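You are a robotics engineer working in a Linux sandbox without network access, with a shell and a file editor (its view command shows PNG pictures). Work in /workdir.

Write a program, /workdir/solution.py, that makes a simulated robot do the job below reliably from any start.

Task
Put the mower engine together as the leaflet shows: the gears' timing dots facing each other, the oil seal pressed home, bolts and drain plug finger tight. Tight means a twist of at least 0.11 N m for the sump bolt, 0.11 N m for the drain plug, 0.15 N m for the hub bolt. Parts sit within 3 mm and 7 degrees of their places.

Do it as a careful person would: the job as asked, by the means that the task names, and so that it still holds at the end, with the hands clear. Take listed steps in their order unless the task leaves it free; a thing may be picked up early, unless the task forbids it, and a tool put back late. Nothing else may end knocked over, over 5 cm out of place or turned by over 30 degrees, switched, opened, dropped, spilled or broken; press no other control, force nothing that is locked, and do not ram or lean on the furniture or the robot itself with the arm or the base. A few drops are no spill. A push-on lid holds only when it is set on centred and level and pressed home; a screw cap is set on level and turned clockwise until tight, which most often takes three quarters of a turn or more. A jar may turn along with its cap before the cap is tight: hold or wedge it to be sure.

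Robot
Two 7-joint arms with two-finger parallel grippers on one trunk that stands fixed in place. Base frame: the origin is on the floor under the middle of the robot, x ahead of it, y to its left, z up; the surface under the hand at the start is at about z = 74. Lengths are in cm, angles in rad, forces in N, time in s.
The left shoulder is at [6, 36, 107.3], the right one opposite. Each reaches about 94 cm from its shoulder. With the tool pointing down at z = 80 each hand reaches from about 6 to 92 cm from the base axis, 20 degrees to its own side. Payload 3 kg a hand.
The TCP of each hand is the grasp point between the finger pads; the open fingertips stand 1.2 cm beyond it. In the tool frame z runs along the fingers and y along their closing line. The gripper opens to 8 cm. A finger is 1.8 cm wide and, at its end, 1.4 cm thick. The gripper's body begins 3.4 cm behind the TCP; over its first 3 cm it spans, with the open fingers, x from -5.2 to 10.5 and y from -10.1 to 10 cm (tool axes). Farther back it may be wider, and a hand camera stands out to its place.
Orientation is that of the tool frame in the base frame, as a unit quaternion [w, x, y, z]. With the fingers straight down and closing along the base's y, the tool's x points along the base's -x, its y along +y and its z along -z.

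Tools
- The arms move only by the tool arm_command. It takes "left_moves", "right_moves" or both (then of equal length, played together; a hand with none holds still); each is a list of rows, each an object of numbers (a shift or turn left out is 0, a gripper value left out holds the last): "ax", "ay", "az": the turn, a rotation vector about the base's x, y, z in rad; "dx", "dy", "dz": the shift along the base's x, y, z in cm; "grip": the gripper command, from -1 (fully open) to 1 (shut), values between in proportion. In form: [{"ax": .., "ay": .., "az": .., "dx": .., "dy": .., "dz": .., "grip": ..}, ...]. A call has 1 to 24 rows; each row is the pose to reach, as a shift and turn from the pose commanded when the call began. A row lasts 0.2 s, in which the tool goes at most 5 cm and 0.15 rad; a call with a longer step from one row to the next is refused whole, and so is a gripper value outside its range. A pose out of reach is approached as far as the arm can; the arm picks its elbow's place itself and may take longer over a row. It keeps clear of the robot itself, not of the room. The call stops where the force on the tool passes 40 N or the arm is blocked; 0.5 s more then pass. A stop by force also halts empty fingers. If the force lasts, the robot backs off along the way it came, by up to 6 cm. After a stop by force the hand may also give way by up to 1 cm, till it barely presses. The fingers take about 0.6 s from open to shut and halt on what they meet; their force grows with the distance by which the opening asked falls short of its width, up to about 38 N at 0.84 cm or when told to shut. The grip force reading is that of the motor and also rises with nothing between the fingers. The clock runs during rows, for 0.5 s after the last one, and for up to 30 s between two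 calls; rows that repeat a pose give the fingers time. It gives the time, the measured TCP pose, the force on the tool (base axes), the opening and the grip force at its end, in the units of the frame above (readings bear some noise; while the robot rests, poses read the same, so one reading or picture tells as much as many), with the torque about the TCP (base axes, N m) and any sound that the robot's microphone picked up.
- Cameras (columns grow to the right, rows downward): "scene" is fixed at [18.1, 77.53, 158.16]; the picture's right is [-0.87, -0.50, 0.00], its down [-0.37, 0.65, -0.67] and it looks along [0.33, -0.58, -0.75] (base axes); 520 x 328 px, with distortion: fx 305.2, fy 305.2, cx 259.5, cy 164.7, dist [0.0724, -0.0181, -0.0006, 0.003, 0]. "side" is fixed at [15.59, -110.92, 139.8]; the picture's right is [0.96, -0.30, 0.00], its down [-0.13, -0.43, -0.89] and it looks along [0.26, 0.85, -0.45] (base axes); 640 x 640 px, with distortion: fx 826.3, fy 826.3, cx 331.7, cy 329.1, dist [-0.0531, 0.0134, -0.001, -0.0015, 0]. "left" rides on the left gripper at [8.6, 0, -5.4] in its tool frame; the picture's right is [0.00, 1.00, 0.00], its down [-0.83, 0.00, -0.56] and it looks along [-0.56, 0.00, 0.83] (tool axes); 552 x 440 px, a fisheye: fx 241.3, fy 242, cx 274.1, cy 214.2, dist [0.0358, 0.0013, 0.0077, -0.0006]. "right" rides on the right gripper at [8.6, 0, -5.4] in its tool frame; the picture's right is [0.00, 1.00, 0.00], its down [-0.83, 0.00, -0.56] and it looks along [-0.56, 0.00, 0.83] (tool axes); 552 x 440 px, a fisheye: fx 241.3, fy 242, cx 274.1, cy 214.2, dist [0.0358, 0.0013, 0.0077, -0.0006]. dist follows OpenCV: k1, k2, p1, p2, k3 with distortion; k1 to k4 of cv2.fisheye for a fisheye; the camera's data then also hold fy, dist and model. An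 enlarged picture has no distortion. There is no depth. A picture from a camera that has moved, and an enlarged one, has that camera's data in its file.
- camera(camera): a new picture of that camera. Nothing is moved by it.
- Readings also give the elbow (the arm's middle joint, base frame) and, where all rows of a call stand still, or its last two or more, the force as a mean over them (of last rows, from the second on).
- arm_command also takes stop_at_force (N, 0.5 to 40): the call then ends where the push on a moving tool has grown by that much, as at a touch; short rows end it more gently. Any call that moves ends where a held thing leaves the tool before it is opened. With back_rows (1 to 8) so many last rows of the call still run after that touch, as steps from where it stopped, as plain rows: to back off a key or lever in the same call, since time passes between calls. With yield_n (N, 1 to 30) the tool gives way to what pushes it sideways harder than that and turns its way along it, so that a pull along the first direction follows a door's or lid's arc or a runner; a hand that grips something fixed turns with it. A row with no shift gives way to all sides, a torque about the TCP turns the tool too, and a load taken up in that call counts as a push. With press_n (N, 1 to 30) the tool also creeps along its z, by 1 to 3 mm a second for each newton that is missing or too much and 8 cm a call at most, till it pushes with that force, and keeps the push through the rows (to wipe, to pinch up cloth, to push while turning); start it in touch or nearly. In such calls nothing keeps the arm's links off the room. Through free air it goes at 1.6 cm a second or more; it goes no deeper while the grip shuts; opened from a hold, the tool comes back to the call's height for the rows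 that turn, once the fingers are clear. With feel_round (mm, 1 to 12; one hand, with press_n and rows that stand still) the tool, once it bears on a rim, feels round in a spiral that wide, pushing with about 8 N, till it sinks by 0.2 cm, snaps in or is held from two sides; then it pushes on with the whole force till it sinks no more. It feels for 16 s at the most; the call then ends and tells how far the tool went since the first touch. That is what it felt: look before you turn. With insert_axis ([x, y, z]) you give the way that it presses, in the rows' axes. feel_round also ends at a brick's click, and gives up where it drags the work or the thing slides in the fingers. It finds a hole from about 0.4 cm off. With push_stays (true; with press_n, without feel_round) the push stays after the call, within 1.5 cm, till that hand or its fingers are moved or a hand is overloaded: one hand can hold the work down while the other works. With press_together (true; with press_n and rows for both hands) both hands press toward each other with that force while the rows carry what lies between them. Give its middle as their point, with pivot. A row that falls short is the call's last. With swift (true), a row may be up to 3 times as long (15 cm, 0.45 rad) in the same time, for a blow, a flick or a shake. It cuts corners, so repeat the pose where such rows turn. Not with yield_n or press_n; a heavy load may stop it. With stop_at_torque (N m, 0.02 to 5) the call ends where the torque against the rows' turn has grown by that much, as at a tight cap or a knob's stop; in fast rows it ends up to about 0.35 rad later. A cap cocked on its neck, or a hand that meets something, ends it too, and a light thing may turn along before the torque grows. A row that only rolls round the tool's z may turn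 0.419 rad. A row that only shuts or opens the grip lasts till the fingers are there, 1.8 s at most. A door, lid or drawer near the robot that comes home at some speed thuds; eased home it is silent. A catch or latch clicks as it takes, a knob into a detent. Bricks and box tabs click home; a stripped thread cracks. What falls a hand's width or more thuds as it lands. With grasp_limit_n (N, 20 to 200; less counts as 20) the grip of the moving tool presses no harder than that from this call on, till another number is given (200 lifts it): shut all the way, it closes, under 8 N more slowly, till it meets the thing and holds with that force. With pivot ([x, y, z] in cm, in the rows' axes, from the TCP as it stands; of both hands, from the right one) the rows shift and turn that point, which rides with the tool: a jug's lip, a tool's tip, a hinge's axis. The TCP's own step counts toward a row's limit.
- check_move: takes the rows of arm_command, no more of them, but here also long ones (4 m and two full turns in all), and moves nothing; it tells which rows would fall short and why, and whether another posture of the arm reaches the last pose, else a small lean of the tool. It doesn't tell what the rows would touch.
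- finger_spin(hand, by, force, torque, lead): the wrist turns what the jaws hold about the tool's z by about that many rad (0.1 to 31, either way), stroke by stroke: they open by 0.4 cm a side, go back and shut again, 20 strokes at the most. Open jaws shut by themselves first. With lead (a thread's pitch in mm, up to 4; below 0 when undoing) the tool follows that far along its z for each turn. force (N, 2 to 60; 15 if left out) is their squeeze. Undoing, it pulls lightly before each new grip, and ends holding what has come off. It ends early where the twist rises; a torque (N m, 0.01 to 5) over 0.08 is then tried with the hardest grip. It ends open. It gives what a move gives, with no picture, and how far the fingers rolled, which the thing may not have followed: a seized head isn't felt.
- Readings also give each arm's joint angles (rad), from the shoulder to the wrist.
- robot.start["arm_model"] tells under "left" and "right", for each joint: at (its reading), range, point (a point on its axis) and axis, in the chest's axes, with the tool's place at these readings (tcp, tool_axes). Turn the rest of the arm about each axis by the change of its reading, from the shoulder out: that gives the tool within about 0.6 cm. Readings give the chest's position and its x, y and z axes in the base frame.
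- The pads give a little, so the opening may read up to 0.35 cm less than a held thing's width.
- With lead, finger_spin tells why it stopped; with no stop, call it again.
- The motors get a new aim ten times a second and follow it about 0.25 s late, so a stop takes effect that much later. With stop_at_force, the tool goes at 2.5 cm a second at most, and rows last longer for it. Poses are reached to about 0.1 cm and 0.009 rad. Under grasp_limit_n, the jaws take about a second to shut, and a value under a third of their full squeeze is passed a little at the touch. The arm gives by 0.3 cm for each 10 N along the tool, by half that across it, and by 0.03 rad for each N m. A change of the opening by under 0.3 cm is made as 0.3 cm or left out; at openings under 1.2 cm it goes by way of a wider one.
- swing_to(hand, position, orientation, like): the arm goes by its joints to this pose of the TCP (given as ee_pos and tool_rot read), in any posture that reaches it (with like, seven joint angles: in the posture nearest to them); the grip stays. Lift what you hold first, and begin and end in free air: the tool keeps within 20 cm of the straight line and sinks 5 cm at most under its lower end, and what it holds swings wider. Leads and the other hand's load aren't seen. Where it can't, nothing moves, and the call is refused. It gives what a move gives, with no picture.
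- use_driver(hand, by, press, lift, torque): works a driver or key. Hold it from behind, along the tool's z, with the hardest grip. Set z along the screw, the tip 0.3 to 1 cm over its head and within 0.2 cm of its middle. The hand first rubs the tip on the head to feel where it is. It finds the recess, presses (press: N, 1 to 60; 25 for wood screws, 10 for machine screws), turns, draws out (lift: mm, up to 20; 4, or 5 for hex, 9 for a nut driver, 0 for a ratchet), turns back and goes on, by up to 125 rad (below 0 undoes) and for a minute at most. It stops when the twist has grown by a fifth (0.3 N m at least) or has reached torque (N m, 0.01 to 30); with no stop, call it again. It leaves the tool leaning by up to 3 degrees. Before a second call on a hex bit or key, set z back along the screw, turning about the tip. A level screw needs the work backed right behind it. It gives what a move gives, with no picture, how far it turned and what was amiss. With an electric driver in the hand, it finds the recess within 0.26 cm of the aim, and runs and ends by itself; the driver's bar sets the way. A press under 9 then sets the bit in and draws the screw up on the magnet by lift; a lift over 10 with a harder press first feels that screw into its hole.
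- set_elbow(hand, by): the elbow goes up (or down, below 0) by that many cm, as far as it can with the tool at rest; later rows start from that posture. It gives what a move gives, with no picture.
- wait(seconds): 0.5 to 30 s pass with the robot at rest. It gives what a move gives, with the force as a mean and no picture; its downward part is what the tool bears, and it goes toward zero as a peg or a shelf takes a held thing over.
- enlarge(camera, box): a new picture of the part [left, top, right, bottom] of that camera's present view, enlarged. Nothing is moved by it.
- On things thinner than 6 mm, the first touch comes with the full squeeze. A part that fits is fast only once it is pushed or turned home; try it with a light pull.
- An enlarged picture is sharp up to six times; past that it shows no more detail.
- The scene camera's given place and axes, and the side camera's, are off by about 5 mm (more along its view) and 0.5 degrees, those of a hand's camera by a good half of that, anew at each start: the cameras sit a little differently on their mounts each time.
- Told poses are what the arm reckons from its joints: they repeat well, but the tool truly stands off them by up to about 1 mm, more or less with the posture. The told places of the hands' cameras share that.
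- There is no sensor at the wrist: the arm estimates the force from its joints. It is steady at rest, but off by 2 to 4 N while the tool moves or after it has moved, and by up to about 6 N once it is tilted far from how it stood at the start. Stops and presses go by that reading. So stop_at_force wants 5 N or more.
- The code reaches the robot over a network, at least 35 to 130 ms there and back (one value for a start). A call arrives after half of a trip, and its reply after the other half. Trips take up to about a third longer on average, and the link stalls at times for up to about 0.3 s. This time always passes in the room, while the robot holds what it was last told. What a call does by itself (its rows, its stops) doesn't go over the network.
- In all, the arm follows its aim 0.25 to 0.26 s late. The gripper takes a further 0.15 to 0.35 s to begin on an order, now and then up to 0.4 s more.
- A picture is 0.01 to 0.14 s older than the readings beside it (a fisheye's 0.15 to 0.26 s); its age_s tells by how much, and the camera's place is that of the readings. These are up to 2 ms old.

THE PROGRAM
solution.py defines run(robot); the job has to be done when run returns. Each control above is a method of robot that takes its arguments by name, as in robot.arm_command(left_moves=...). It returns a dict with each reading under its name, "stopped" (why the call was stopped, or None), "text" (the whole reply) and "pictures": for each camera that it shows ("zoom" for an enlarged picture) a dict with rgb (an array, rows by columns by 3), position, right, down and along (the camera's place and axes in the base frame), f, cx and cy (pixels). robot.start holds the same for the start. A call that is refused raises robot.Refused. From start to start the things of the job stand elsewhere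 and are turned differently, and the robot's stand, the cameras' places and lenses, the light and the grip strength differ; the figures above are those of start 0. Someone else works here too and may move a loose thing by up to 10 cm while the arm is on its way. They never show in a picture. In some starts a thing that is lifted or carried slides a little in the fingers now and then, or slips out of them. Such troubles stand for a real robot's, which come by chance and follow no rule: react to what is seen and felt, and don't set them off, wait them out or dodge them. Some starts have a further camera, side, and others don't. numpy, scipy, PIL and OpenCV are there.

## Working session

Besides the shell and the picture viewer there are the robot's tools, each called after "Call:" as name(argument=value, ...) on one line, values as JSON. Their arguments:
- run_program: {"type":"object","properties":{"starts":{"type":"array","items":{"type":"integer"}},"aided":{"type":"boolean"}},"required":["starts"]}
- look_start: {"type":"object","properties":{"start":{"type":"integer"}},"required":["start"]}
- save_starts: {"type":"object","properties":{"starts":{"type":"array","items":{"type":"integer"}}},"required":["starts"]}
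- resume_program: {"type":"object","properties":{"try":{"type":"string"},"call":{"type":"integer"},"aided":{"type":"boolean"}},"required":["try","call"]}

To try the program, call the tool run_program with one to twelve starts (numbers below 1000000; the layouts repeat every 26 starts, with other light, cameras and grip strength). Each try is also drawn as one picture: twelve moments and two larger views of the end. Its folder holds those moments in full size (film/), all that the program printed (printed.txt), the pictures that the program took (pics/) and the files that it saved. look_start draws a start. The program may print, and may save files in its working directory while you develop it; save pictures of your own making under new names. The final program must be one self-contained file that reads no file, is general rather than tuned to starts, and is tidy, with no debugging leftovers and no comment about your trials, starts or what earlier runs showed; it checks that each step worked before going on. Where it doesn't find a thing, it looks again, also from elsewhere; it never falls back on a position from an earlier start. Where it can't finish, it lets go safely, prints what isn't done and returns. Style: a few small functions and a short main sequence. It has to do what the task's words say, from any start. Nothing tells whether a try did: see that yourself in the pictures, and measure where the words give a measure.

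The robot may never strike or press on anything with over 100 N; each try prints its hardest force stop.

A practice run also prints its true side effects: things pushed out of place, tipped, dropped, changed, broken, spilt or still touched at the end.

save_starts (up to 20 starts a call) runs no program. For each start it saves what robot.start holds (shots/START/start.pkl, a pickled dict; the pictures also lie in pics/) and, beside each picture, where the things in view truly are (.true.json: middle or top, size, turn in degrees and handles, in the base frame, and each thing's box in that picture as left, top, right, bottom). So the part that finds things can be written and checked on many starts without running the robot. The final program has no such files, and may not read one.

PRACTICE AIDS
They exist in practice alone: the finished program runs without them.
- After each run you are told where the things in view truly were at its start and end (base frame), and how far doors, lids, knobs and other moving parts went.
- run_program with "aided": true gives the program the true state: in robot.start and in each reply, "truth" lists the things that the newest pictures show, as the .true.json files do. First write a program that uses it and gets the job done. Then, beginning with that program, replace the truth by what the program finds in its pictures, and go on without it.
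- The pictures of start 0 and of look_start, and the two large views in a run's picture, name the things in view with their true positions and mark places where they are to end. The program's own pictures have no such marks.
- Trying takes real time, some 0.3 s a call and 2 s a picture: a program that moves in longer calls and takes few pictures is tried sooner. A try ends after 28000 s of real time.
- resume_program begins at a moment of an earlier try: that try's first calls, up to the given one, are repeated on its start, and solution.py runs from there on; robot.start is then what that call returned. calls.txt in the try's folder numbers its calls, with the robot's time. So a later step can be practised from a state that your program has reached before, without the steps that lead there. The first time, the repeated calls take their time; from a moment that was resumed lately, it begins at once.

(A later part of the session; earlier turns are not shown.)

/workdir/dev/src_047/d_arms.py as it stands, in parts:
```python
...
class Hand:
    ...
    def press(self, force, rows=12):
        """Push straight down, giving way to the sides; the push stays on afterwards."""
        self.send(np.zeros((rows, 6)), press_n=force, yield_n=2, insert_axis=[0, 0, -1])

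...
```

View /tmp/m.png

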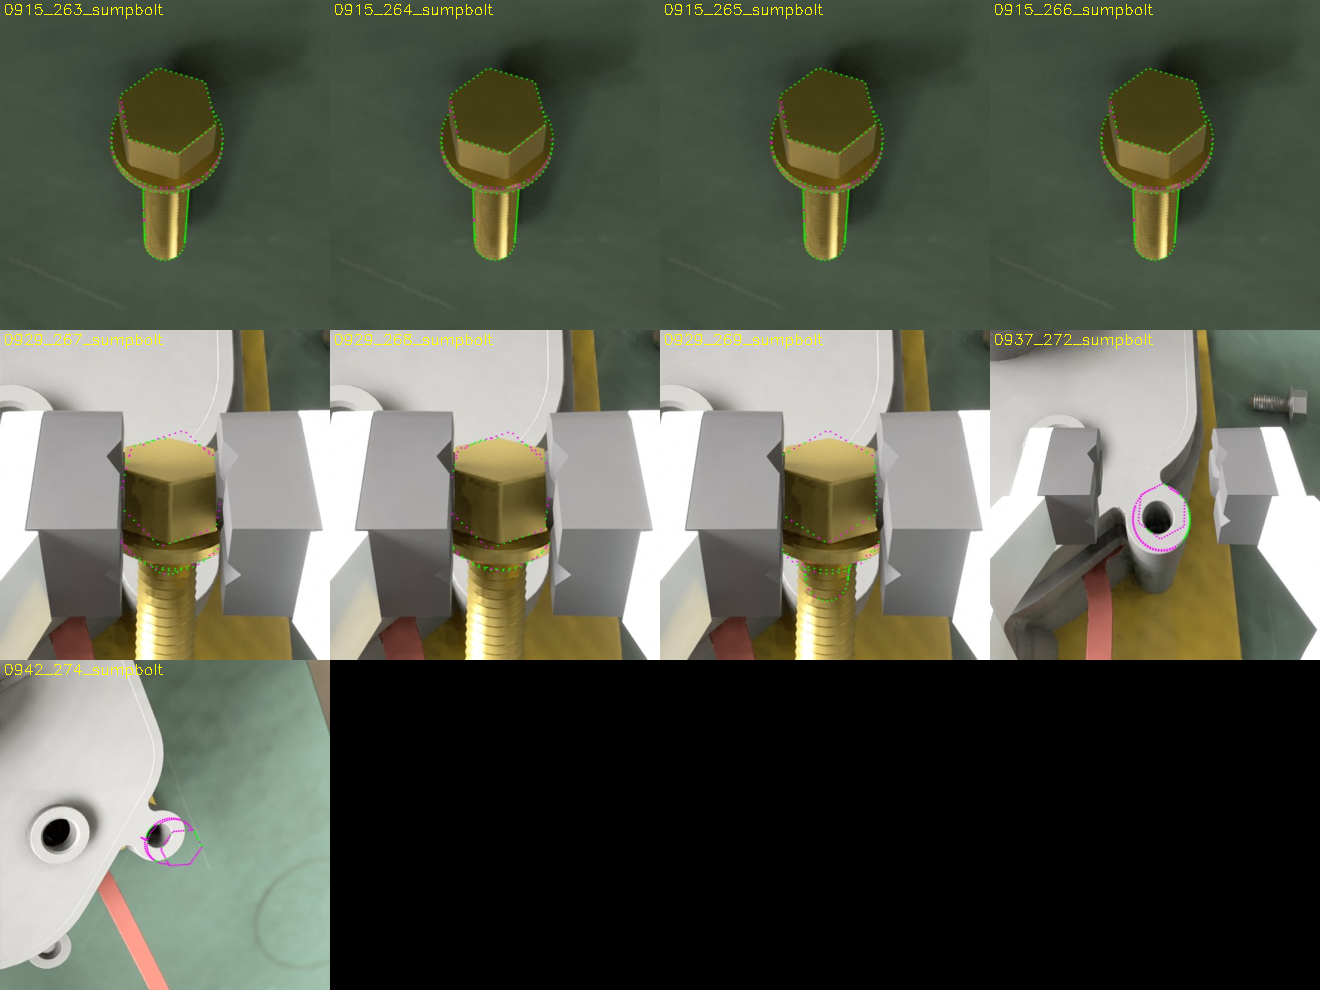

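```bash
cd /workdir; cat > dev/hard.sh <<'E'
#!/bin/sh
# hard contacts of a run
for d in /workdir/runs/$1*; do grep -nE 'passed its limit|leant on|blocked' $d/log.txt | sed -E "s/M\[[^]]*\]//; s/\{[^}]*\}//; s/[0-9]+x\[[^]]*\]//; s/^[0-9]+: +/${d##*start} /; s/stopped in row.*passed its limit//; s/\(the readings.*//; s/hardest press.*//" | cut -c1-170; done
E
chmod +x dev/hard.sh; dev/hard.sh 047; dev/lg 047_start19 1205 1250 '' 150 | grep -v fit_.*cover | head -70
```

```text
14 368 t913 arm_c r   -> [12.37, -9.88, 1.42] side -50 tilt 0.4 F[-0.5, 0.1, -1.5]  o4.28 g0.0 w1 the right forearm leant on something, up to 10 N
14 369 t915 arm_c r  g0.0  -> [12.37, -9.91, 1.55] side -50 tilt 0.3 F[0.6, -0.2, -0.9]  o0.0 g18.8 w1 the right forearm leant on something, up to 22 N
14 370 t916 arm_c r  g4.2  -> [12.46, -9.84, 1.58] side -50 tilt 0.5 F[-1.1, -0.2, 0.1]  o4.22 g0.0 w1 the right forearm leant on something, up to 20 N
14 371 t919 arm_c r   -> [12.27, -9.82, 33.7] side -50 tilt 0.3 F[-0.2, -0.5, -1.8]  o4.22 g0.0 w2 the right forearm leant on something, up to 16 N
14 527 t1292 arm_c r   -> [-1.89, -6.35, 9.27] side 105 tilt 0.4 F[1.5, 0.0, -1.9]  o0.88 g36.6 w3  at 40 N 
14 1270 t2868 arm_c r   -> [23.01, 7.95, 5.03] side 171 tilt 30.4 F[-2.0, 0.9, 0.0]  o1.5 g0.0 w6 the right forearm leant on something, up to 45 N 
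14 1271 t2869 arm_c r   -> [23.16, 8.14, 5.21] side 170 tilt 31.0 F[-0.9, 0.1, -1.4]  o1.5 g0.0 w8 the right forearm leant on something, up to 45 N 
14 1272 t2871 arm_c r   -> [23.14, 8.15, 33.87] side 170 tilt 30.9 F[1.4, 0.0, 1.2]  o1.5 g0.1 w5 the right forearm leant on something, up to 8 N 
17 740 t1678 arm_c l   -> [4.5, 8.91, 12.95] side -9 tilt 0.3 F[0.4, 0.0, -1.1]  o1.18 g45.5 w8  at 40 N 
18 809 t1879 arm_c l   -> [5.19, 9.29, 13.72] side -165 tilt 68.5 F[5.8, -1.6, -0.6]  o1.2 g31.9 w7  at 44 N 
19 1237 t2788 arm_c l  g0.0  -> [-2.72, 5.4, 14.29] side -126 tilt 3.9 F[-0.2, 0.8, -1.0]  o2.7 g0.1 w13  at 49 N 
19 1246 t2802 arm_c l   -> [-2.94, 6.19, 14.65] side -129 tilt 3.1 F[0.1, 0.2, -0.1]  o2.87 g0.1 w1  at 49 N 
19 1257 t2819 arm_c l   -> [-3.19, 5.49, 13.92] side -121 tilt 1.8 F[-0.5, 0.6, 0.6]  o1.74 g40.2 w8  at 40 N 
19 1268 t2836 arm_c l   -> [-3.21, 5.46, 14.73] side -127 tilt 1.7 F[-0.8, 0.8, -1.3]  o2.96 g0.0 w1  at 40 N 
19 1273 t2845 arm_c l   -> [-2.96, 5.87, 13.8] side -126 tilt 0.1 F[0.5, 1.0, -0.1]  o1.57 g39.9 w10  at 40 N 
19 1301 t2889 arm_c l   -> [-3.06, 5.72, 13.71] side -124 tilt 0.8 F[-0.2, -0.7, -0.3]  o1.74 g39.7 w9  at 40 N 
 1205 t2732 arm_c l 5x[-0.8,7.78,-3.73,-0.0,-0.0,0.04] {'saf': 16} -> [-15.71,4.68,10.95] side -118 tilt 0.5 F[-1.1,-0.9,-0.5] o1.57 g39.9 w4
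 1206 t2736 arm_c l 5x[3.89,7.78,-0.06,-0.0,-0.0,0.1] {'saf': 16} -> [-11.82,12.44,10.88] side -112 tilt 0.6 F[-0.2,0.7,-1.0] o1.57 g40.0 w3
 1207 t2740 arm_c l 10x[4.61,1.14,6.2,-0.0,-0.0,0.4] {'saf': 16} -> [-7.21,13.59,17.08] side -90 tilt 0.5 F[-0.7,0.4,-0.5] o1.57 g39.6 w3
 1208 t2745 arm_c l 5x[4.15,-7.78,0.0] {'saf': 16} -> [-3.05,5.85,17.09] side -90 tilt 0.4 F[-0.5,0.4,0.1] o1.57 g40.1 w3
 1209 t2746 arm_c l 4x[0.0,0.0,-1.77] {'saf': 10.0} -> [-3.05,5.84,15.3] side -90 tilt 0.4 F[-0.5,0.1,-0.3] o1.57 g40.0 w1
 fit_1210_310_drainplug share 0.80 at [-3.037 5.856 12.317] yaw -61.2 axis [ 0.001 -0.002 1. ] moved [ 0.008 0.096 -0.051] turned [-0.001 0.002 -1.036
 fit_1210_311_drainplug share 0.79 at [-3.028 5.79 12.348] yaw -60.5 axis [-0.001 0.012 1. ] moved [ 0.016 0.03 -0.021] turned [-0.801 -0.135 -0.372]
 1213 t2748 arm_c l 3x[0.11,-0.15,-0.29] {'saf': 16} -> [-2.95,5.73,15.04] side -90 tilt 0.4 F[-0.6,0.6,-0.6] o1.57 g39.7 w1
 1214 t2750 arm_c l 6x[0.0,0.0,-0.8] {'saf': 10} -> [-2.95,5.76,14.3] side -90 tilt 0.5 F[-0.9,-0.3,-1.3] o1.57 g40.1 w7
 1215 t2751 arm_c l 2x[0.0,0.0,0.0] g2.5 -> [-2.9,5.67,14.28] side -90 tilt 0.5 F[-0.5,-0.9,-0.7] o2.46 g0.2 w5
 1216 t2754 arm_c l 8x[0.07,-0.06,2.53] -> [-2.87,5.6,16.78] side -90 tilt 0.5 F[-0.2,0.4,-0.3] o2.46 g0.2 w1
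>> gauge 1216 t2754 drain plug@[-3.0,5.8,12.3] 1.50
 fit_1218_314_drainplug share 0.79 at [-2.946 5.812 11.209] yaw 0.6 moved [-0.04 -0.01 0.03] turned [ 0. 0. -5.452]
GAUGE drain plug -0.07 z 11.13 share 0.79
CHECKPOINT 1218 {'after': ['drain plug']}
>> tighten 1218 t2754 drain plug@[-3.0,5.8,12.2]
 1219 t2757 arm_c l 9x[0.0,0.0,17.31] -> [-2.92,5.68,34.09] side -90 tilt 0.5 F[-0.7,-1.2,0.0] o2.46 g0.0 w2
 1220 t2760 swing l -> [-3.04,5.79,34.08] side -90 tilt 0.3 F[0.0,0.2,0.0] o2.46 g0.1 dq 0.32 w2
 1221 t2762 arm_c l 7x[0.0,0.0,-17.49] g2.9 -> [-3.06,5.86,16.57] side -90 tilt 0.2 F[-1.1,-0.5,-0.2] o2.87 g0.1 w1
 1224 t2765 arm_c l 7x[0.06,-0.06,-2.5] {'saf': 10.0} -> [-2.96,5.79,14.11] side -90 tilt 0.2 F[-1.6,-0.3,-0.6] o2.87 g0.1 w1
 1225 t2766 arm_c l 3x[0.0,0.0,0.0] g0.0 {'grasp_limit_n': 200} -> [-2.99,5.79,14.11] side -90 tilt 0.2 F[-2.6,-0.6,-0.4] o1.57 g40.1 w5
 1226 t2767 arm_c l 2x[0.0,0.0,0.0,0.0,0.0,-0.7] -> [-2.94,5.88,14.09] side -128 tilt 1.6 F[2.6,1.9,0.7] o1.57 g39.7 w7
 1227 t2770 arm_c l 5x[-0.04,-0.09,-0.01,0.03,-0.01,0.67] g0.0 {'grasp_limit_n': 200} -> [-3.02,5.66,14.13] side -92 tilt 1.6 F[0.1,0.0,0.6] o1.8 g40.
 1228 t2771 arm_c l 2x[0.0,0.0,0.0,0.0,0.02,-0.7] -> [-2.79,6.04,14.13] side -130 tilt 1.4 F[7.1,5.7,0.4] o1.57 g40.0 w7
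 1229 t2774 arm_c l 5x[-0.19,-0.25,-0.07,-0.0,-0.02,0.69] g0.0 {'grasp_limit_n': 200} -> [-3.05,5.49,14.06] side -92 tilt 2.0 F[3.4,-0.2,0.3] o1.8 g39
 1230 t2775 arm_c l 2x[0.0,0.0,0.0,0.01,0.02,-0.7] -> [-2.84,5.98,14.07] side -129 tilt 1.5 F[12.0,12.9,-0.5] o1.57 g40.0 w6
 1231 t2777 arm_c l 5x[-0.14,-0.19,-0.02,0.0,-0.03,0.67] g0.0 {'grasp_limit_n': 200} -> [-3.07,5.27,14.08] side -94 tilt 2.7 F[8.4,-1.0,-1.0] o1.8 g39
 1232 t2778 arm_c l 2x[0.0,0.0,0.0,0.01,0.03,-0.7] -> [-2.79,6.02,14.09] side -129 tilt 1.9 F[17.3,15.8,-0.1] o1.57 g40.1 w9
 1233 t2781 arm_c l 5x[-0.19,-0.23,-0.06,-0.0,-0.03,0.68] g0.0 {'grasp_limit_n': 200} -> [-3.11,4.67,14.11] side -95 tilt 3.0 F[13.1,-5.2,-0.8] o1.57 
 1234 t2782 arm_c l 2x[0.0,0.0,0.0,0.02,0.03,-0.7] -> [-2.78,6.03,14.17] side -129 tilt 1.6 F[22.7,22.4,-0.1] o1.57 g39.9 w7
 1235 t2785 arm_c l 5x[-0.2,-0.24,-0.16,-0.01,-0.03,0.68] g0.0 {'grasp_limit_n': 200} -> [-3.82,4.18,13.83] side -96 tilt 2.8 F[-1.5,-12.1,1.1] o0.0 g
 1236 t2786 arm_c l 2x[0.0,0.0,0.0,0.0,0.03,-0.7] -> [-3.81,4.54,13.83] side -117 tilt 10.5 F[-19.5,6.9,-5.8] o0.0 g29.4 w7
 1237 t2788 arm_c l 8x[-0.0,-0.0,-0.0,0.02,0.02,0.16] g0.0 -> [-2.72,5.4,14.29] side -126 tilt 3.9 F[-0.2,0.8,-1.0] o2.7 g0.1 w13 stopped in row 2 (le
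 1238 t2789 arm_c l 2x[0.0,0.0,0.0] g2.7 -> [-2.67,5.5,14.27] side -127 tilt 3.4 F[1.1,2.3,-2.4] o2.7 g0.0 w1
TWIST -0.22
 1239 t2791 arm_c l 8x[0.0,0.0,0.0,-0.01,-0.0,-0.14] g0.0 -> [-2.78,5.96,14.16] side -132 tilt 5.8 F[-0.9,9.9,-1.6] o1.57 g39.8 w11
 1240 t2793 arm_c l 2x[0.0,0.0,0.0] g2.7 -> [-2.45,6.02,14.16] side -133 tilt 3.8 F[7.8,11.3,-4.6] o2.67 g0.0 w5
TWIST 1.07
 1241 t2795 arm_c l 5x[-0.53,-0.23,-0.16,0.04,-0.05,0.76] g0.0 {'grasp_limit_n': 200} -> [-3.01,5.19,14.17] side -92 tilt 0.7 F[5.4,0.5,0.4] o1.77 g40
 1242 t2796 arm_c l 2x[0.0,0.0,0.0,0.01,0.01,-0.7] -> [-2.91,5.9,14.17] side -128 tilt 1.8 F[10.0,13.6,0.0] o1.57 g39.8 w7
 1243 t2799 arm_c l 5x[-0.07,-0.11,-0.18,0.02,-0.02,0.67] g0.0 {'grasp_limit_n': 200} -> [-3.05,5.06,13.96] side -93 tilt 2.5 F[5.9,0.2,-0.2] o1.8 g40
 1244 t2800 arm_c l 2x[0.0,0.0,0.0,0.01,0.03,-0.7] -> [-2.86,5.93,14.0] side -128 tilt 2.2 F[15.9,16.8,-0.7] o1.57 g40.3 w8
 1245 t2801 arm_c l 2x[0.0,0.0,0.0] g2.9 -> [-2.64,6.08,13.99] side -130 tilt 1.8 F[20.6,19.5,-2.1] o2.87 g0.0 w5
 1246 t2802 arm_c l 5x[0.0,0.0,2.0] -> [-2.94,6.19,14.65] side -129 tilt 3.1 F[0.1,0.2,-0.1] o2.87 g0.1 w1 stopped in row 4 (left hand): the force on 
>> gauge 1246 t2802 drain plug@[-3.0,5.8,12.1] 0.80
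 fit_1248_317_drainplug share 0.68 at [-2.811 5.761 11.092] yaw 26.2 moved [ 0.019 0.033 -0.055] turned [0. 0. 1.567]
GAUGE drain plug -0.05 z 10.95 share 0.68
 1249 t2804 arm_c l 4x[0.01,-0.02,-0.72] {'saf': 10.0} -> [-2.88,6.21,14.07] side -129 tilt 2.8 F[2.2,3.5,0.3] o2.87 g0.1 w1
 1250 t2806 arm_c l 5x[-0.07,-0.36,0.0,-0.03,-0.05,0.68] g0.0 {'grasp_limit_n': 200} -> [-2.99,5.78,14.0] side -91 tilt 0.5 F[-1.0,0.2,-0.7] o1.8 g39.
```

```bash
cd /workdir; wc -l src/*.py; ls dev | head -100; cat src/h_recognise.py
```

```text
   271 src/a_geometry.py
    81 src/b_models.py
   198 src/c_vision.py
   209 src/d_arms.py
   458 src/e_planning.py
   221 src/f_handling.py
   127 src/g_survey.py
   355 src/h_recognise.py
   304 src/i_steps.py
    38 src/z_main.py
  2262 total
_m.py
ba.py
base.py
build.py
chain.py
d1.py
diag.py
dm.py
dry.py
ed.py
fits.py
full.py
guess0.py
hard.sh
hunt.py
k1.py
lg
lib.py
lint.py
log.sh
mont.py
near.py
ov
p1.py
p2.py
p3.py
prelude.py
q1.py
q2.py
q3.py
q4.py
q5.py
q6.py
r
shape.py
soft.py
src_044
src_045
src_047
svy.py
t1.py
t10.py
t11.py
t12.py
t13.py
t14.py
t15.py
t2.py
t3.py
t4.py
t5.py
t6.py
t7.py
t8.py
t9.py
t_drag.py
t_ferry.py
t_hunt.py
t_id.py
t_lead.py
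t_loc.py
t_reg.py
t_stock.py
tid
tq
trk.py
tw.py
v1.py
v10.py
v2.py
v3.py
v4.py
v5.py
v6.py
v7.py
v8.py
v9.py
vw.py
x1.py
x2.py
x3.py
x4.py
x5.py
x6.py
x7.py
x8.py
y1.py
y2.py
z1.py
z2.py


# ---------------------------------------------------------------------------------- recognition

GREY = (.01, .03)
HUES = {'strainer': (.165, .35), 'washer': (.16, .33), 'sump bolt': (.11, .44), 'spool': (.28, .42),
        'seal': (.265, .12), 'hub': (.61, 0), 'governor gear': (-.245, -.24), 'camshaft': (.064, .167),
        'gasket': (.4, .05)}
HOLDERS = {'washer': [(-13.5, -21.3, 1.4)], 'gasket': [(9.7, -29, 1.2)], 'drain plug': [(-5.97, -37.3, 3.53)],
           'camshaft': [(9, 31.2, .4)]}
ROLLERS = (*THREADED, 'dowel', 'strainer', 'spool')
REVERSIBLE = ('strainer', 'washer', 'dowel', 'seal', 'pulley')
CASE_PIECES = Model([prism for prism in CASE.prisms if prism is not PLATE]), Model([PLATE])
LEAFLET = Model([box(k, 26.4 - k, -21, 21, 0, min(26.6, 2 * k + 2), seen='') for k in range(13)])


def chart(scene, step):
    """A grid of spots over the bench top."""
    xs, ys = np.arange(-24, 52, step), np.arange(-54, 74, step)
    return carry(scene.bench, grid(xs, ys, [0])).reshape(len(xs), len(ys), 3)


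def gather(views, images, points):
    """The pictures' values at the points, one layer for each view; nan where a view doesn't tell."""
    values = np.full((len(views), *points.shape[:-1]), np.nan, 'f4')
    for layer, view, image in zip(values, views, images):
        pixels = view.pixels(points)
        inside = view.covers(pixels)
        u, v = (pixels[inside] + .5).astype(int).T
        layer[inside] = image[v, u]
    return values


def average(values, axis=0, least=1):
    return np.nansum(values, axis) / np.maximum(np.isfinite(values).sum(axis), least)


def widened(mask, cells):
    size = 2 * math.ceil(cells) + 1
    return cv2.dilate(mask.astype('u1'), cv2.getStructuringElement(cv2.MORPH_ELLIPSE, (size, size))) > 0


def flesh(model, frame):
    """Some points of a resting model that show its own colour from above."""
    if tilt_of(frame) > .6 and model.radius < 1.2:
        return carry(frame, grid((-.15, .15), (-.15, .15), np.linspace(.3, model.height - .3, 8)))
    points = np.concatenate([rim - out * min(prism.wall or prism.radius, .7) / 2 + prism.high * Z
                             for prism in model.prisms for rim, out in [next(Prism.outlines(prism, .5))]])
    points = points[~model.hides(points + .2 * Z, 500 * Z)] - .05 * Z
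    return carry(frame, points[::1 + len(points) // 50])


def resting_poses(kind):
    """The ways that a part may rest, with its middle above the origin."""
    model = MODELS[kind]
    ways = [(np.eye(4), 60 if model.radius > 5 else 1)] * (kind not in THREADED)
    ways += [(model.tipped(model.rests[1]), 30)] if kind in ROLLERS else []
    for frame, count in ways:
        yield spins(count) @ shifted(frame, -carry(frame, model.height / 2 * Z) * [1, 1, 0])


def halo(thing, views, tints):
    """How much the surroundings of a thing have its colour."""
    screens = [(thing.model, thing.frame)]
    return average(np.concatenate([tint[view.outlined(screens, .8) & ~view.outlined(screens, .35)]
                                   for view, tint in zip(views, tints)]))


def tint_of(kind, view, screens, margin=0):
    """How well the pixels have a part's colour; nan on and round the hand and the known things of like colour."""
    tint = view.likeness(HUES.get(kind, GREY))
    tint = np.maximum(tint, view.likeness(GREY)) if kind == 'camshaft' else tint
    covered, unknown = view.outlined(view.screens, .3), np.zeros(tint.shape, bool)
    pieces = [(piece, frame) for model, frame in screens for piece in (CASE_PIECES if model is CASE else [model])]
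    for model, frame in sorted(pieces, key=lambda piece: -piece[1][2, 3] - piece[0].height):
        shown = view.outlined([(model, frame)], .1) & ~covered
        if model is LEAFLET or tint[shown].sum() > .25 * shown.sum():
            unknown |= view.outlined([(model, frame)], margin) if margin else shown
        covered |= shown
    return np.where(unknown | view.outlined(view.screens, .3), np.nan, tint)


def colour_misfit(view, tint, point, reach, chance):
    """A function that tells how far sets of points are from just covering the tinted pixels near a point."""
    scale, tinted = view.scale(point), cv2.blur(np.nan_to_num(tint).astype('f4'), (3, 3)) > .45
    away = cv2.distanceTransform((~tinted).astype('u1'), cv2.DIST_L2, 3) / scale
    away = np.log1p(np.minimum(away, np.where(np.isnan(tint), .25, 6)) / .1)
    blob = np.argwhere(tinted)[:, ::-1]
    blob = blob[norm(blob - view.pixels(point), axis=1) < reach * scale]
    blob = chance.choice(blob, 40).astype('f4') if len(blob) else np.zeros((1, 2), 'f4')

    def misfit(points):
        pixels = view.pixels(points).astype('f4')
        left_out = np.sqrt(abs(((pixels ** 2).sum(-1)[..., None] - 2 * pixels @ blob.T).min(1) + (blob ** 2).sum(1)))
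        return (np.nan_to_num(gather([view], [away], points)[0], nan=1.25).mean(1)
                + np.log1p(np.maximum(np.minimum(left_out / scale / reach, 1) - .04, 0) / .04).mean(1))

    return misfit


def fill_colour(thing, views, tints, chance, count=240):
    """Clearly different frames in which a thing covers just the tinted pixels, and the measure of misfit."""
    model, big = thing.model, thing.model.radius > 5
    centre, skin = model.height / 2 * Z, model.skin(model.radius / 12)
    skin = chance.choice(skin[model.distance(skin) > -.02], 100)
    reach = norm(skin - centre, axis=1).max() + 1.5
    misfits = [colour_misfit(view, tint, thing.middle, reach, chance) for view, tint in zip(views, tints)]

    def misfit(frames):
        return np.mean([each(spread(frames, skin)) for each in misfits], 0)

    frames, costs = np.tile(pose(thing.middle), (count, 1, 1)), np.full(count, np.inf)
    frames[:, :3, :3] = turn(chance.normal(0, .25 if big else 9, (count, 3)) * (1, 1, 0)) @ spins(count)[:, :3, :3]
    for step in np.geomspace(.5, .02, 80):
        tried, (shifts, turns) = frames.copy(), chance.normal(0, step, (2, count, 3)) * (chance.random((2, count, 1)) < .6)
        tried[:, :3, 3] += (1.5 + model.radius / 2) * shifts
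        tried[:, :3, :3] = turn(turns) @ tried[:, :3, :3]
        new = misfit(tried @ pose(-centre)) + 9 * big * (tried[:, 2, 2] < .5)
        frames[new < costs], costs = tried[new < costs], np.minimum(new, costs)
    chosen = []
    for frame in frames[costs.argsort()[:150]] @ pose(-centre):
        if len(chosen) < 4 and all(abs(frame[:3, 2] @ other[:3, 2]) < .93 or big and frame[:3, 0] @ other[:3, 0] < .95
                                   for other in chosen):
            chosen.append(frame)
    return chosen, misfit


def guesses(scene, thing, views, frames):
    """The frames, also end for end, and the best fit of each way that the thing can rest near the first one."""
    model, centre = thing.model, thing.model.height / 2 * Z
    if model.radius > 5:
        return frames
    first, rested, shifts = Thing(thing.kind, frames[0]), [], grid(*[np.linspace(-1.2, 1.2, 17)] * 2, [0])
    for tilt in model.rests:
        rest = shifted(model.tipped(tilt), -carry(model.tipped(tilt), centre) * (1, 1, 0))
        turns = flat(*first.middle[:2], scene.floor(first.foot)) @ spins(36 if 0 < tilt < math.pi else 1) @ rest
        rested.append(likeliest(model, views, turns, shifts, .15, scene.screens(thing), .02))
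    return [*rested, *frames, *(frame @ pose(2 * centre, turn(math.pi * X)) for frame in frames)]


def clearance(scene, thing):
    """How far points on a thing are from all other things; below 0 where they would lie inside."""
    points = carry(thing.frame, thing.model.skin(.5))
    return np.min([model.distance(carry(inv(frame), points)) for model, frame in scene.screens(thing)], 0)


def buried(scene, thing):
    return np.mean(clearance(scene, thing) < -.25) > .1


def plausibility(scene, thing):
    """A bonus for a pose of rest on a floor, and a cost for one that sinks in or that nothing props up."""
    height = thing.foot[2] - scene.floor(thing.foot)
    if abs(height) < .1 and abs(np.array(thing.model.rests) - tilt_of(thing.frame)).min() < .01:
        return .06
    return -.15 * (clearance(scene, thing).min() > .4) - (height < -.5 and thing.model.radius < 5)


def identify(scene, thing, views):
    """Fit a thing to close pictures in whatever pose suits them best; returns how convincing that is."""
    model, screens, centre = thing.model, scene.screens(thing), thing.model.height / 2 * Z
    tints, fits = [tint_of(thing.kind, view, screens) for view in views], []
    frames, misfit = fill_colour(thing, views, tints, scene.chance)
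    sharp = [view.reddened() for view in views] if thing.kind == 'gasket' else views
    teeth = max(getattr(prism, 'count', 6 * (len(prism.circles) == 6)) for prism in model.prisms)
    for frame in [thing.frame, *guesses(scene, thing, sharp, frames)]:
        for span, reach in ((.6, .3), (.1, .15)):
            phases = frame @ spins(4 * teeth)[:4] if teeth else [frame]
            frame = likeliest(model, sharp, phases, grid(*[np.linspace(-span, span, 5)] * 3), max(.1, span / 2), screens)
            thing.frame = frame = refine(model, sharp, frame, (.2, .2, .2, .1, .1, .1), reach, screens, centre=centre)[0]
        thing.frame, share = fit_tumbled(thing, sharp, frame, scene.floor(thing.foot), .12, screens)
        fits.append((share - .2 * misfit(thing.frame[None])[0] + plausibility(scene, thing), share, thing.frame))
    _, share, thing.frame = max(fits, key=lambda fit: fit[0])
    if thing.kind in REVERSIBLE and thing.frame[2, 2] < 0:
        thing.frame = thing.frame @ pose(2 * centre, turn(math.pi * X))
    thing.frame = laid(thing.frame) if thing.round or thing.lying else thing.frame
    tints = [view.likeness(HUES.get(thing.kind, GREY)) for view in views]
    tint = average(gather(views, tints, flesh(model, thing.frame)), None)
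    spill = halo(thing, views, [tint_of(thing.kind, view, screens, .3) for view in views])
    return share * (.1 + tint) ** .25 * (1 - spill)


def examine(scene, thing):
    """Look closely from two sides how a thing rests; returns whether it is there at all."""
    points = thing.middle + (max(thing.model.radius, thing.model.height / 2) + 3) * np.r_[np.eye(3), -np.eye(3)]
    views = [peek(scene, thing).look(points)]
    views.append(peek(scene, thing, views[0].eye).look(points))
    there = identify(scene, thing, views) > .47 and not buried(scene, thing)
    if there and thing.kind in DOTS:
        read_dot(scene, thing, views)
    return there


class Survey:
    """Pictures of the bench, and what in them is not yet explained."""

    def __init__(self, scene, views):
        self.scene, self.views = scene, views
        self.hidden = [view.outlined(view.screens, .5) for view in views]
        self.spots = chart(scene, .5)
        self.bare = (gather(views, self.masked([view.green for view in views]), self.spots) > 0).any(0)
        self.top = Prism(self.spots[~widened(~self.bare, 2)] * (1, 1, 0), 0, 0)
        self.explain([(CASE_PIECES[0] if model is CASE else model, frame) for model, frame in scene.screens()])

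    def masked(self, images):
        return [np.where(hidden, np.nan, image) for hidden, image in zip(self.hidden, images)]

    def explain(self, screens, margin=.2):
        self.hidden = [hidden | view.outlined(screens, margin) for view, hidden in zip(self.views, self.hidden)]

    def add(self, thing):
        self.scene.things.append(thing)
        self.explain([(thing.model, thing.frame)], .2 if thing.kind in MODELS else 1)

    def near(self, point):
        return [view for view in self.views if view.covers(view.pixels(point), 10)]

    def find_leaflet(self):
        """The leaflet stands where a straight edge of its width bounds the bare top."""
        bare = cv2.GaussianBlur(self.bare.astype('f4'), (0, 0), 1)
        outside = np.r_[grid((-1.5, -.5), np.linspace(-21, 21, 15)), grid((.5, 2, 4), (-23, -21.7, 21.7, 23))]
        inside = np.r_[grid((.5, 1.5), np.linspace(-19, 19, 15)), grid((.5, 2, 4), (-20.3, -19, 19, 20.3))]
        places, options = grid(np.arange(12, 44, .5), np.arange(-24, 24, .5)), []
        for yaw in np.radians(np.arange(-30, 31, 1.5)):
            cells = ((places[:, None] + np.r_[outside, inside] @ turn(yaw * Z)[:2, :2].T + (24.25, 54.25)) * 2).astype(int)
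            values = bare[tuple(np.moveaxis(np.clip(cells, 0, np.array(bare.shape) - 1), -1, 0))]
            scores = values[:, :len(outside)].mean(1) - values[:, len(outside):].mean(1)
            options.append((scores.max(), flat(*places[scores.argmax()], 0, yaw)))
        score, frame = max(options, key=lambda option: option[0])
        if score > .35:
            self.add(Thing('leaflet', self.scene.bench @ frame, LEAFLET))

    def sightings(self, kind, images):
        """Poses in which the pictures' colours and edges suggest a part."""
        model = MODELS[kind]
        step = np.clip(model.radius / 8, .3, .7)
        spots = chart(self.scene, step)
        spots[..., 2] = self.scene.floor(spots)
        for frames in resting_poses(kind):
            probe = min(flesh(model, frames[0]), key=lambda point: norm(point[:2]))
            tinted = average(gather(self.views, images, spots + probe[2] * Z)) > .4
            shifts = spots[widened(tinted, norm(probe[:2]) / step)]
            shifts = shifts[self.top.beside(shifts) < 1]
            scores = np.array([average(gather(self.views, images, flesh(model, frame) + shifts[:, None]), (0, 2), 16)
                               for frame in frames])
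            some = scores.max(0, initial=0) > .3
            shifts, scores = shifts[some], scores[:, some]
            edges = np.full((len(self.views), *scores.shape), np.nan)
            for layer, view in zip(edges, self.views):
                seen = view.covers(view.pixels(shifts + probe), 10)
                if seen.any():
                    centre = shifts[seen].mean(0)
                    layer[:, seen] = search(model, [view], pose(centre) @ frames, shifts[seen] - centre, step)
            scores += average(edges)
            for _ in range(3 if model.radius > 3 else 10):
                if scores.max(initial=0) > .6:
                    k, j = np.unravel_index(scores.argmax(), scores.shape)
                    yield shifted(frames[k], shifts[j])
                    scores[:, norm(shifts - shifts[j], axis=1) < max(1.2, model.height / 3)] = 0

    def confirm(self, thing, tint):
        """Take a close look at a doubtful sighting."""
        scene = self.scene
        views = [peek(scene, thing).look(thing.corners(2.5))]
        locate(scene, thing, views, 1., .2 if thing.upright else math.pi)
        share, tints = locate(scene, thing, views, .3), [views[0].likeness(HUES.get(thing.kind, GREY))]
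        tint = max(tint, average(gather(views, tints, flesh(thing.model, thing.frame)), None))
        spill = halo(thing, views, [tint_of(thing.kind, views[0], scene.screens(), .3)])
        return share * tint ** .25 * (1 - spill) > .52 and not buried(scene, thing)

    def leads(self, kind):
        """Points where a lost part may be: patches of its colour, of about its size and near its trail."""
        scene, model, spots = self.scene, MODELS[kind], self.spots
        tints, size = [tint_of(kind, view, scene.screens(), .5) for view in self.views], max(model.radius, model.height / 2)
        heights = scene.floor(spots + 15 * Z) - scene.level + np.linspace(.2, min(1.5 * size, 5), 5)[:, None, None]
        points = spots + heights[..., None] * Z
        tinted = (average(gather(self.views, tints, points), least=2) > .45) & (self.top.beside(spots) < 0)
        patches = cv2.connectedComponents(widened(tinted.any(0), size / 2).astype('u1'))[1]
        area, found = 5 * min(size, 4) * model.radius, [(1, np.r_[scene.trail[:2], scene.floor(scene.trail) + size / 2])]
        for patch in range(1, patches.max() + 1):
            cells = tinted & (patches == patch)
            found.append((abs(math.log(cells.any(0).sum() / area)) / 2, points[cells].mean(0)))
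        return [point for _, point in sorted(found, key=lambda lead: lead[0] + norm((lead[1] - scene.trail)[:2]) / 20 + scene.whim() / 3)]

    def hunt(self, kind):
        """Follow the leads to a lost part, till it is found."""
        for point in self.leads(kind)[:5]:
            thing = Thing(kind, pose(point - MODELS[kind].height / 2 * Z))
            if len(self.scene.loose(kind)) < len(self.scene.seats(kind)) and examine(self.scene, thing):
                self.add(thing)

    def find(self, kind, former):
        """Add the missing parts of a kind to the scene; they may be in a holder or where they were before."""
        scene, options = self.scene, []
        tints = [view.likeness(HUES.get(kind, GREY)) for view in self.views]
        fresh = self.masked(tints)
        known = former + [scene.bench @ flat(*at) for at in HOLDERS.get(kind, [])]
        known += scene.seats(kind) if kind == scene.task else []
        for k, frame in enumerate([*known, *self.sightings(kind, fresh)]):
            thing, new = Thing(kind, frame), k >= len(known)
            if views := self.near(thing.middle):
                share = locate(scene, thing, views, .6, .55 if kind == 'drain plug' else .2, False)
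                tint = average(gather(self.views, fresh if new else tints, flesh(thing.model, thing.frame)), None, 16)
                score = share * tint ** .5 * (1 - (new and halo(thing, self.views, fresh)))
                stereo = sum((shows(scene, thing, view) or 0) > .7 for view in views) > 1
                sure = score * (1 - halo(thing, self.views, tints)) > .6 and stereo if new else score > .5
                options.append((score, thing, new, sure, tint))
        doubted = []
        for score, thing, new, sure, tint in sorted(options, key=lambda option: -option[0]):
            others = [other.middle for other in scene.loose(kind) + doubted if other.upright == thing.upright]
            wanted = len(scene.loose(kind)) < len(scene.seats(kind)) and len(doubted) < 5 and score > .2
            if wanted and not (new and buried(scene, thing)) and all(norm(thing.middle - at) > 1.1 for at in others):
                if examine(scene, thing) if new and kind == scene.task else sure or self.confirm(thing, tint):
                    self.add(thing)
                else:
                    doubted.append(thing)

    def find_rest(self):
        """Whatever else stands on the bench becomes an obstacle, as high as the pictures allow."""
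        scene, odd = self.scene, self.masked([~view.green for view in self.views])
        solid = np.array([average(gather(self.views, odd, self.spots + z * Z)) > .9 for z in np.arange(.3, 6, .5)])
        heights = .5 + .5 * np.cumprod(solid, 0).sum(0)
        taken = solid[0] & ~self.bare & (self.top.beside(self.spots) < 0) & (scene.floor(self.spots) == scene.level)
        taken = widened(~widened(~taken, 1), 1)
        tiles = cv2.connectedComponents(taken.astype('u1'))[1] + 1000 * (self.spots[..., :2] // 5 @ (1, 100))
        for tile in np.unique(tiles[taken]):
            cells = taken & (tiles == tile)
            outline = np.pad(hull(self.spots[cells] * (1, 1, 0), 4), ((0, 0), (0, 1)), constant_values=.4)
            scene.things.append(Thing('obstacle', pose(scene.level * Z), Model([Prism(outline, 0, heights[cells].max(), seen='')])))
        scene.bare = self.spots[::4, ::4][(self.bare & (self.top.beside(self.spots) < -6))[::4, ::4]]


def take_stock(scene, views=()):
    """Look over the whole bench, and note anew where all loose things are."""
    views, former = [*views, *overview(scene)], scene.loose()
    scene.things = [thing for thing in scene.things if thing.seated or thing.kind in FIXTURES]
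    survey = Survey(scene, views)
    survey.find_leaflet()
    for kind in sorted(FITS, key=lambda kind: (kind == scene.task, kind in ('hub bolt', 'dowel'), -MODELS[kind].radius)):
        if scene.seats(kind):
            survey.find(kind, [thing.frame for thing in former if thing.kind == kind])
    if scene.task and len(scene.loose(scene.task)) < len(scene.seats(scene.task)):
        survey.hunt(scene.task)
    for gear in scene.loose(*DOTS):
        read_dot(scene, gear, survey.near(gear.middle))
    survey.find_rest()
    scene.just_seen = True


def check_bench(scene, view):
    """Raise Trouble if the picture shows bare bench top where a loose part should be."""
    for thing in scene.loose():
        points = flesh(thing.model, thing.frame)
        if view.sees(points, scene.screens(thing)).mean() > .8 and average(gather([view], [view.green], points), None) > .85:
            raise Trouble(f'the {thing.kind} has been moved')
```

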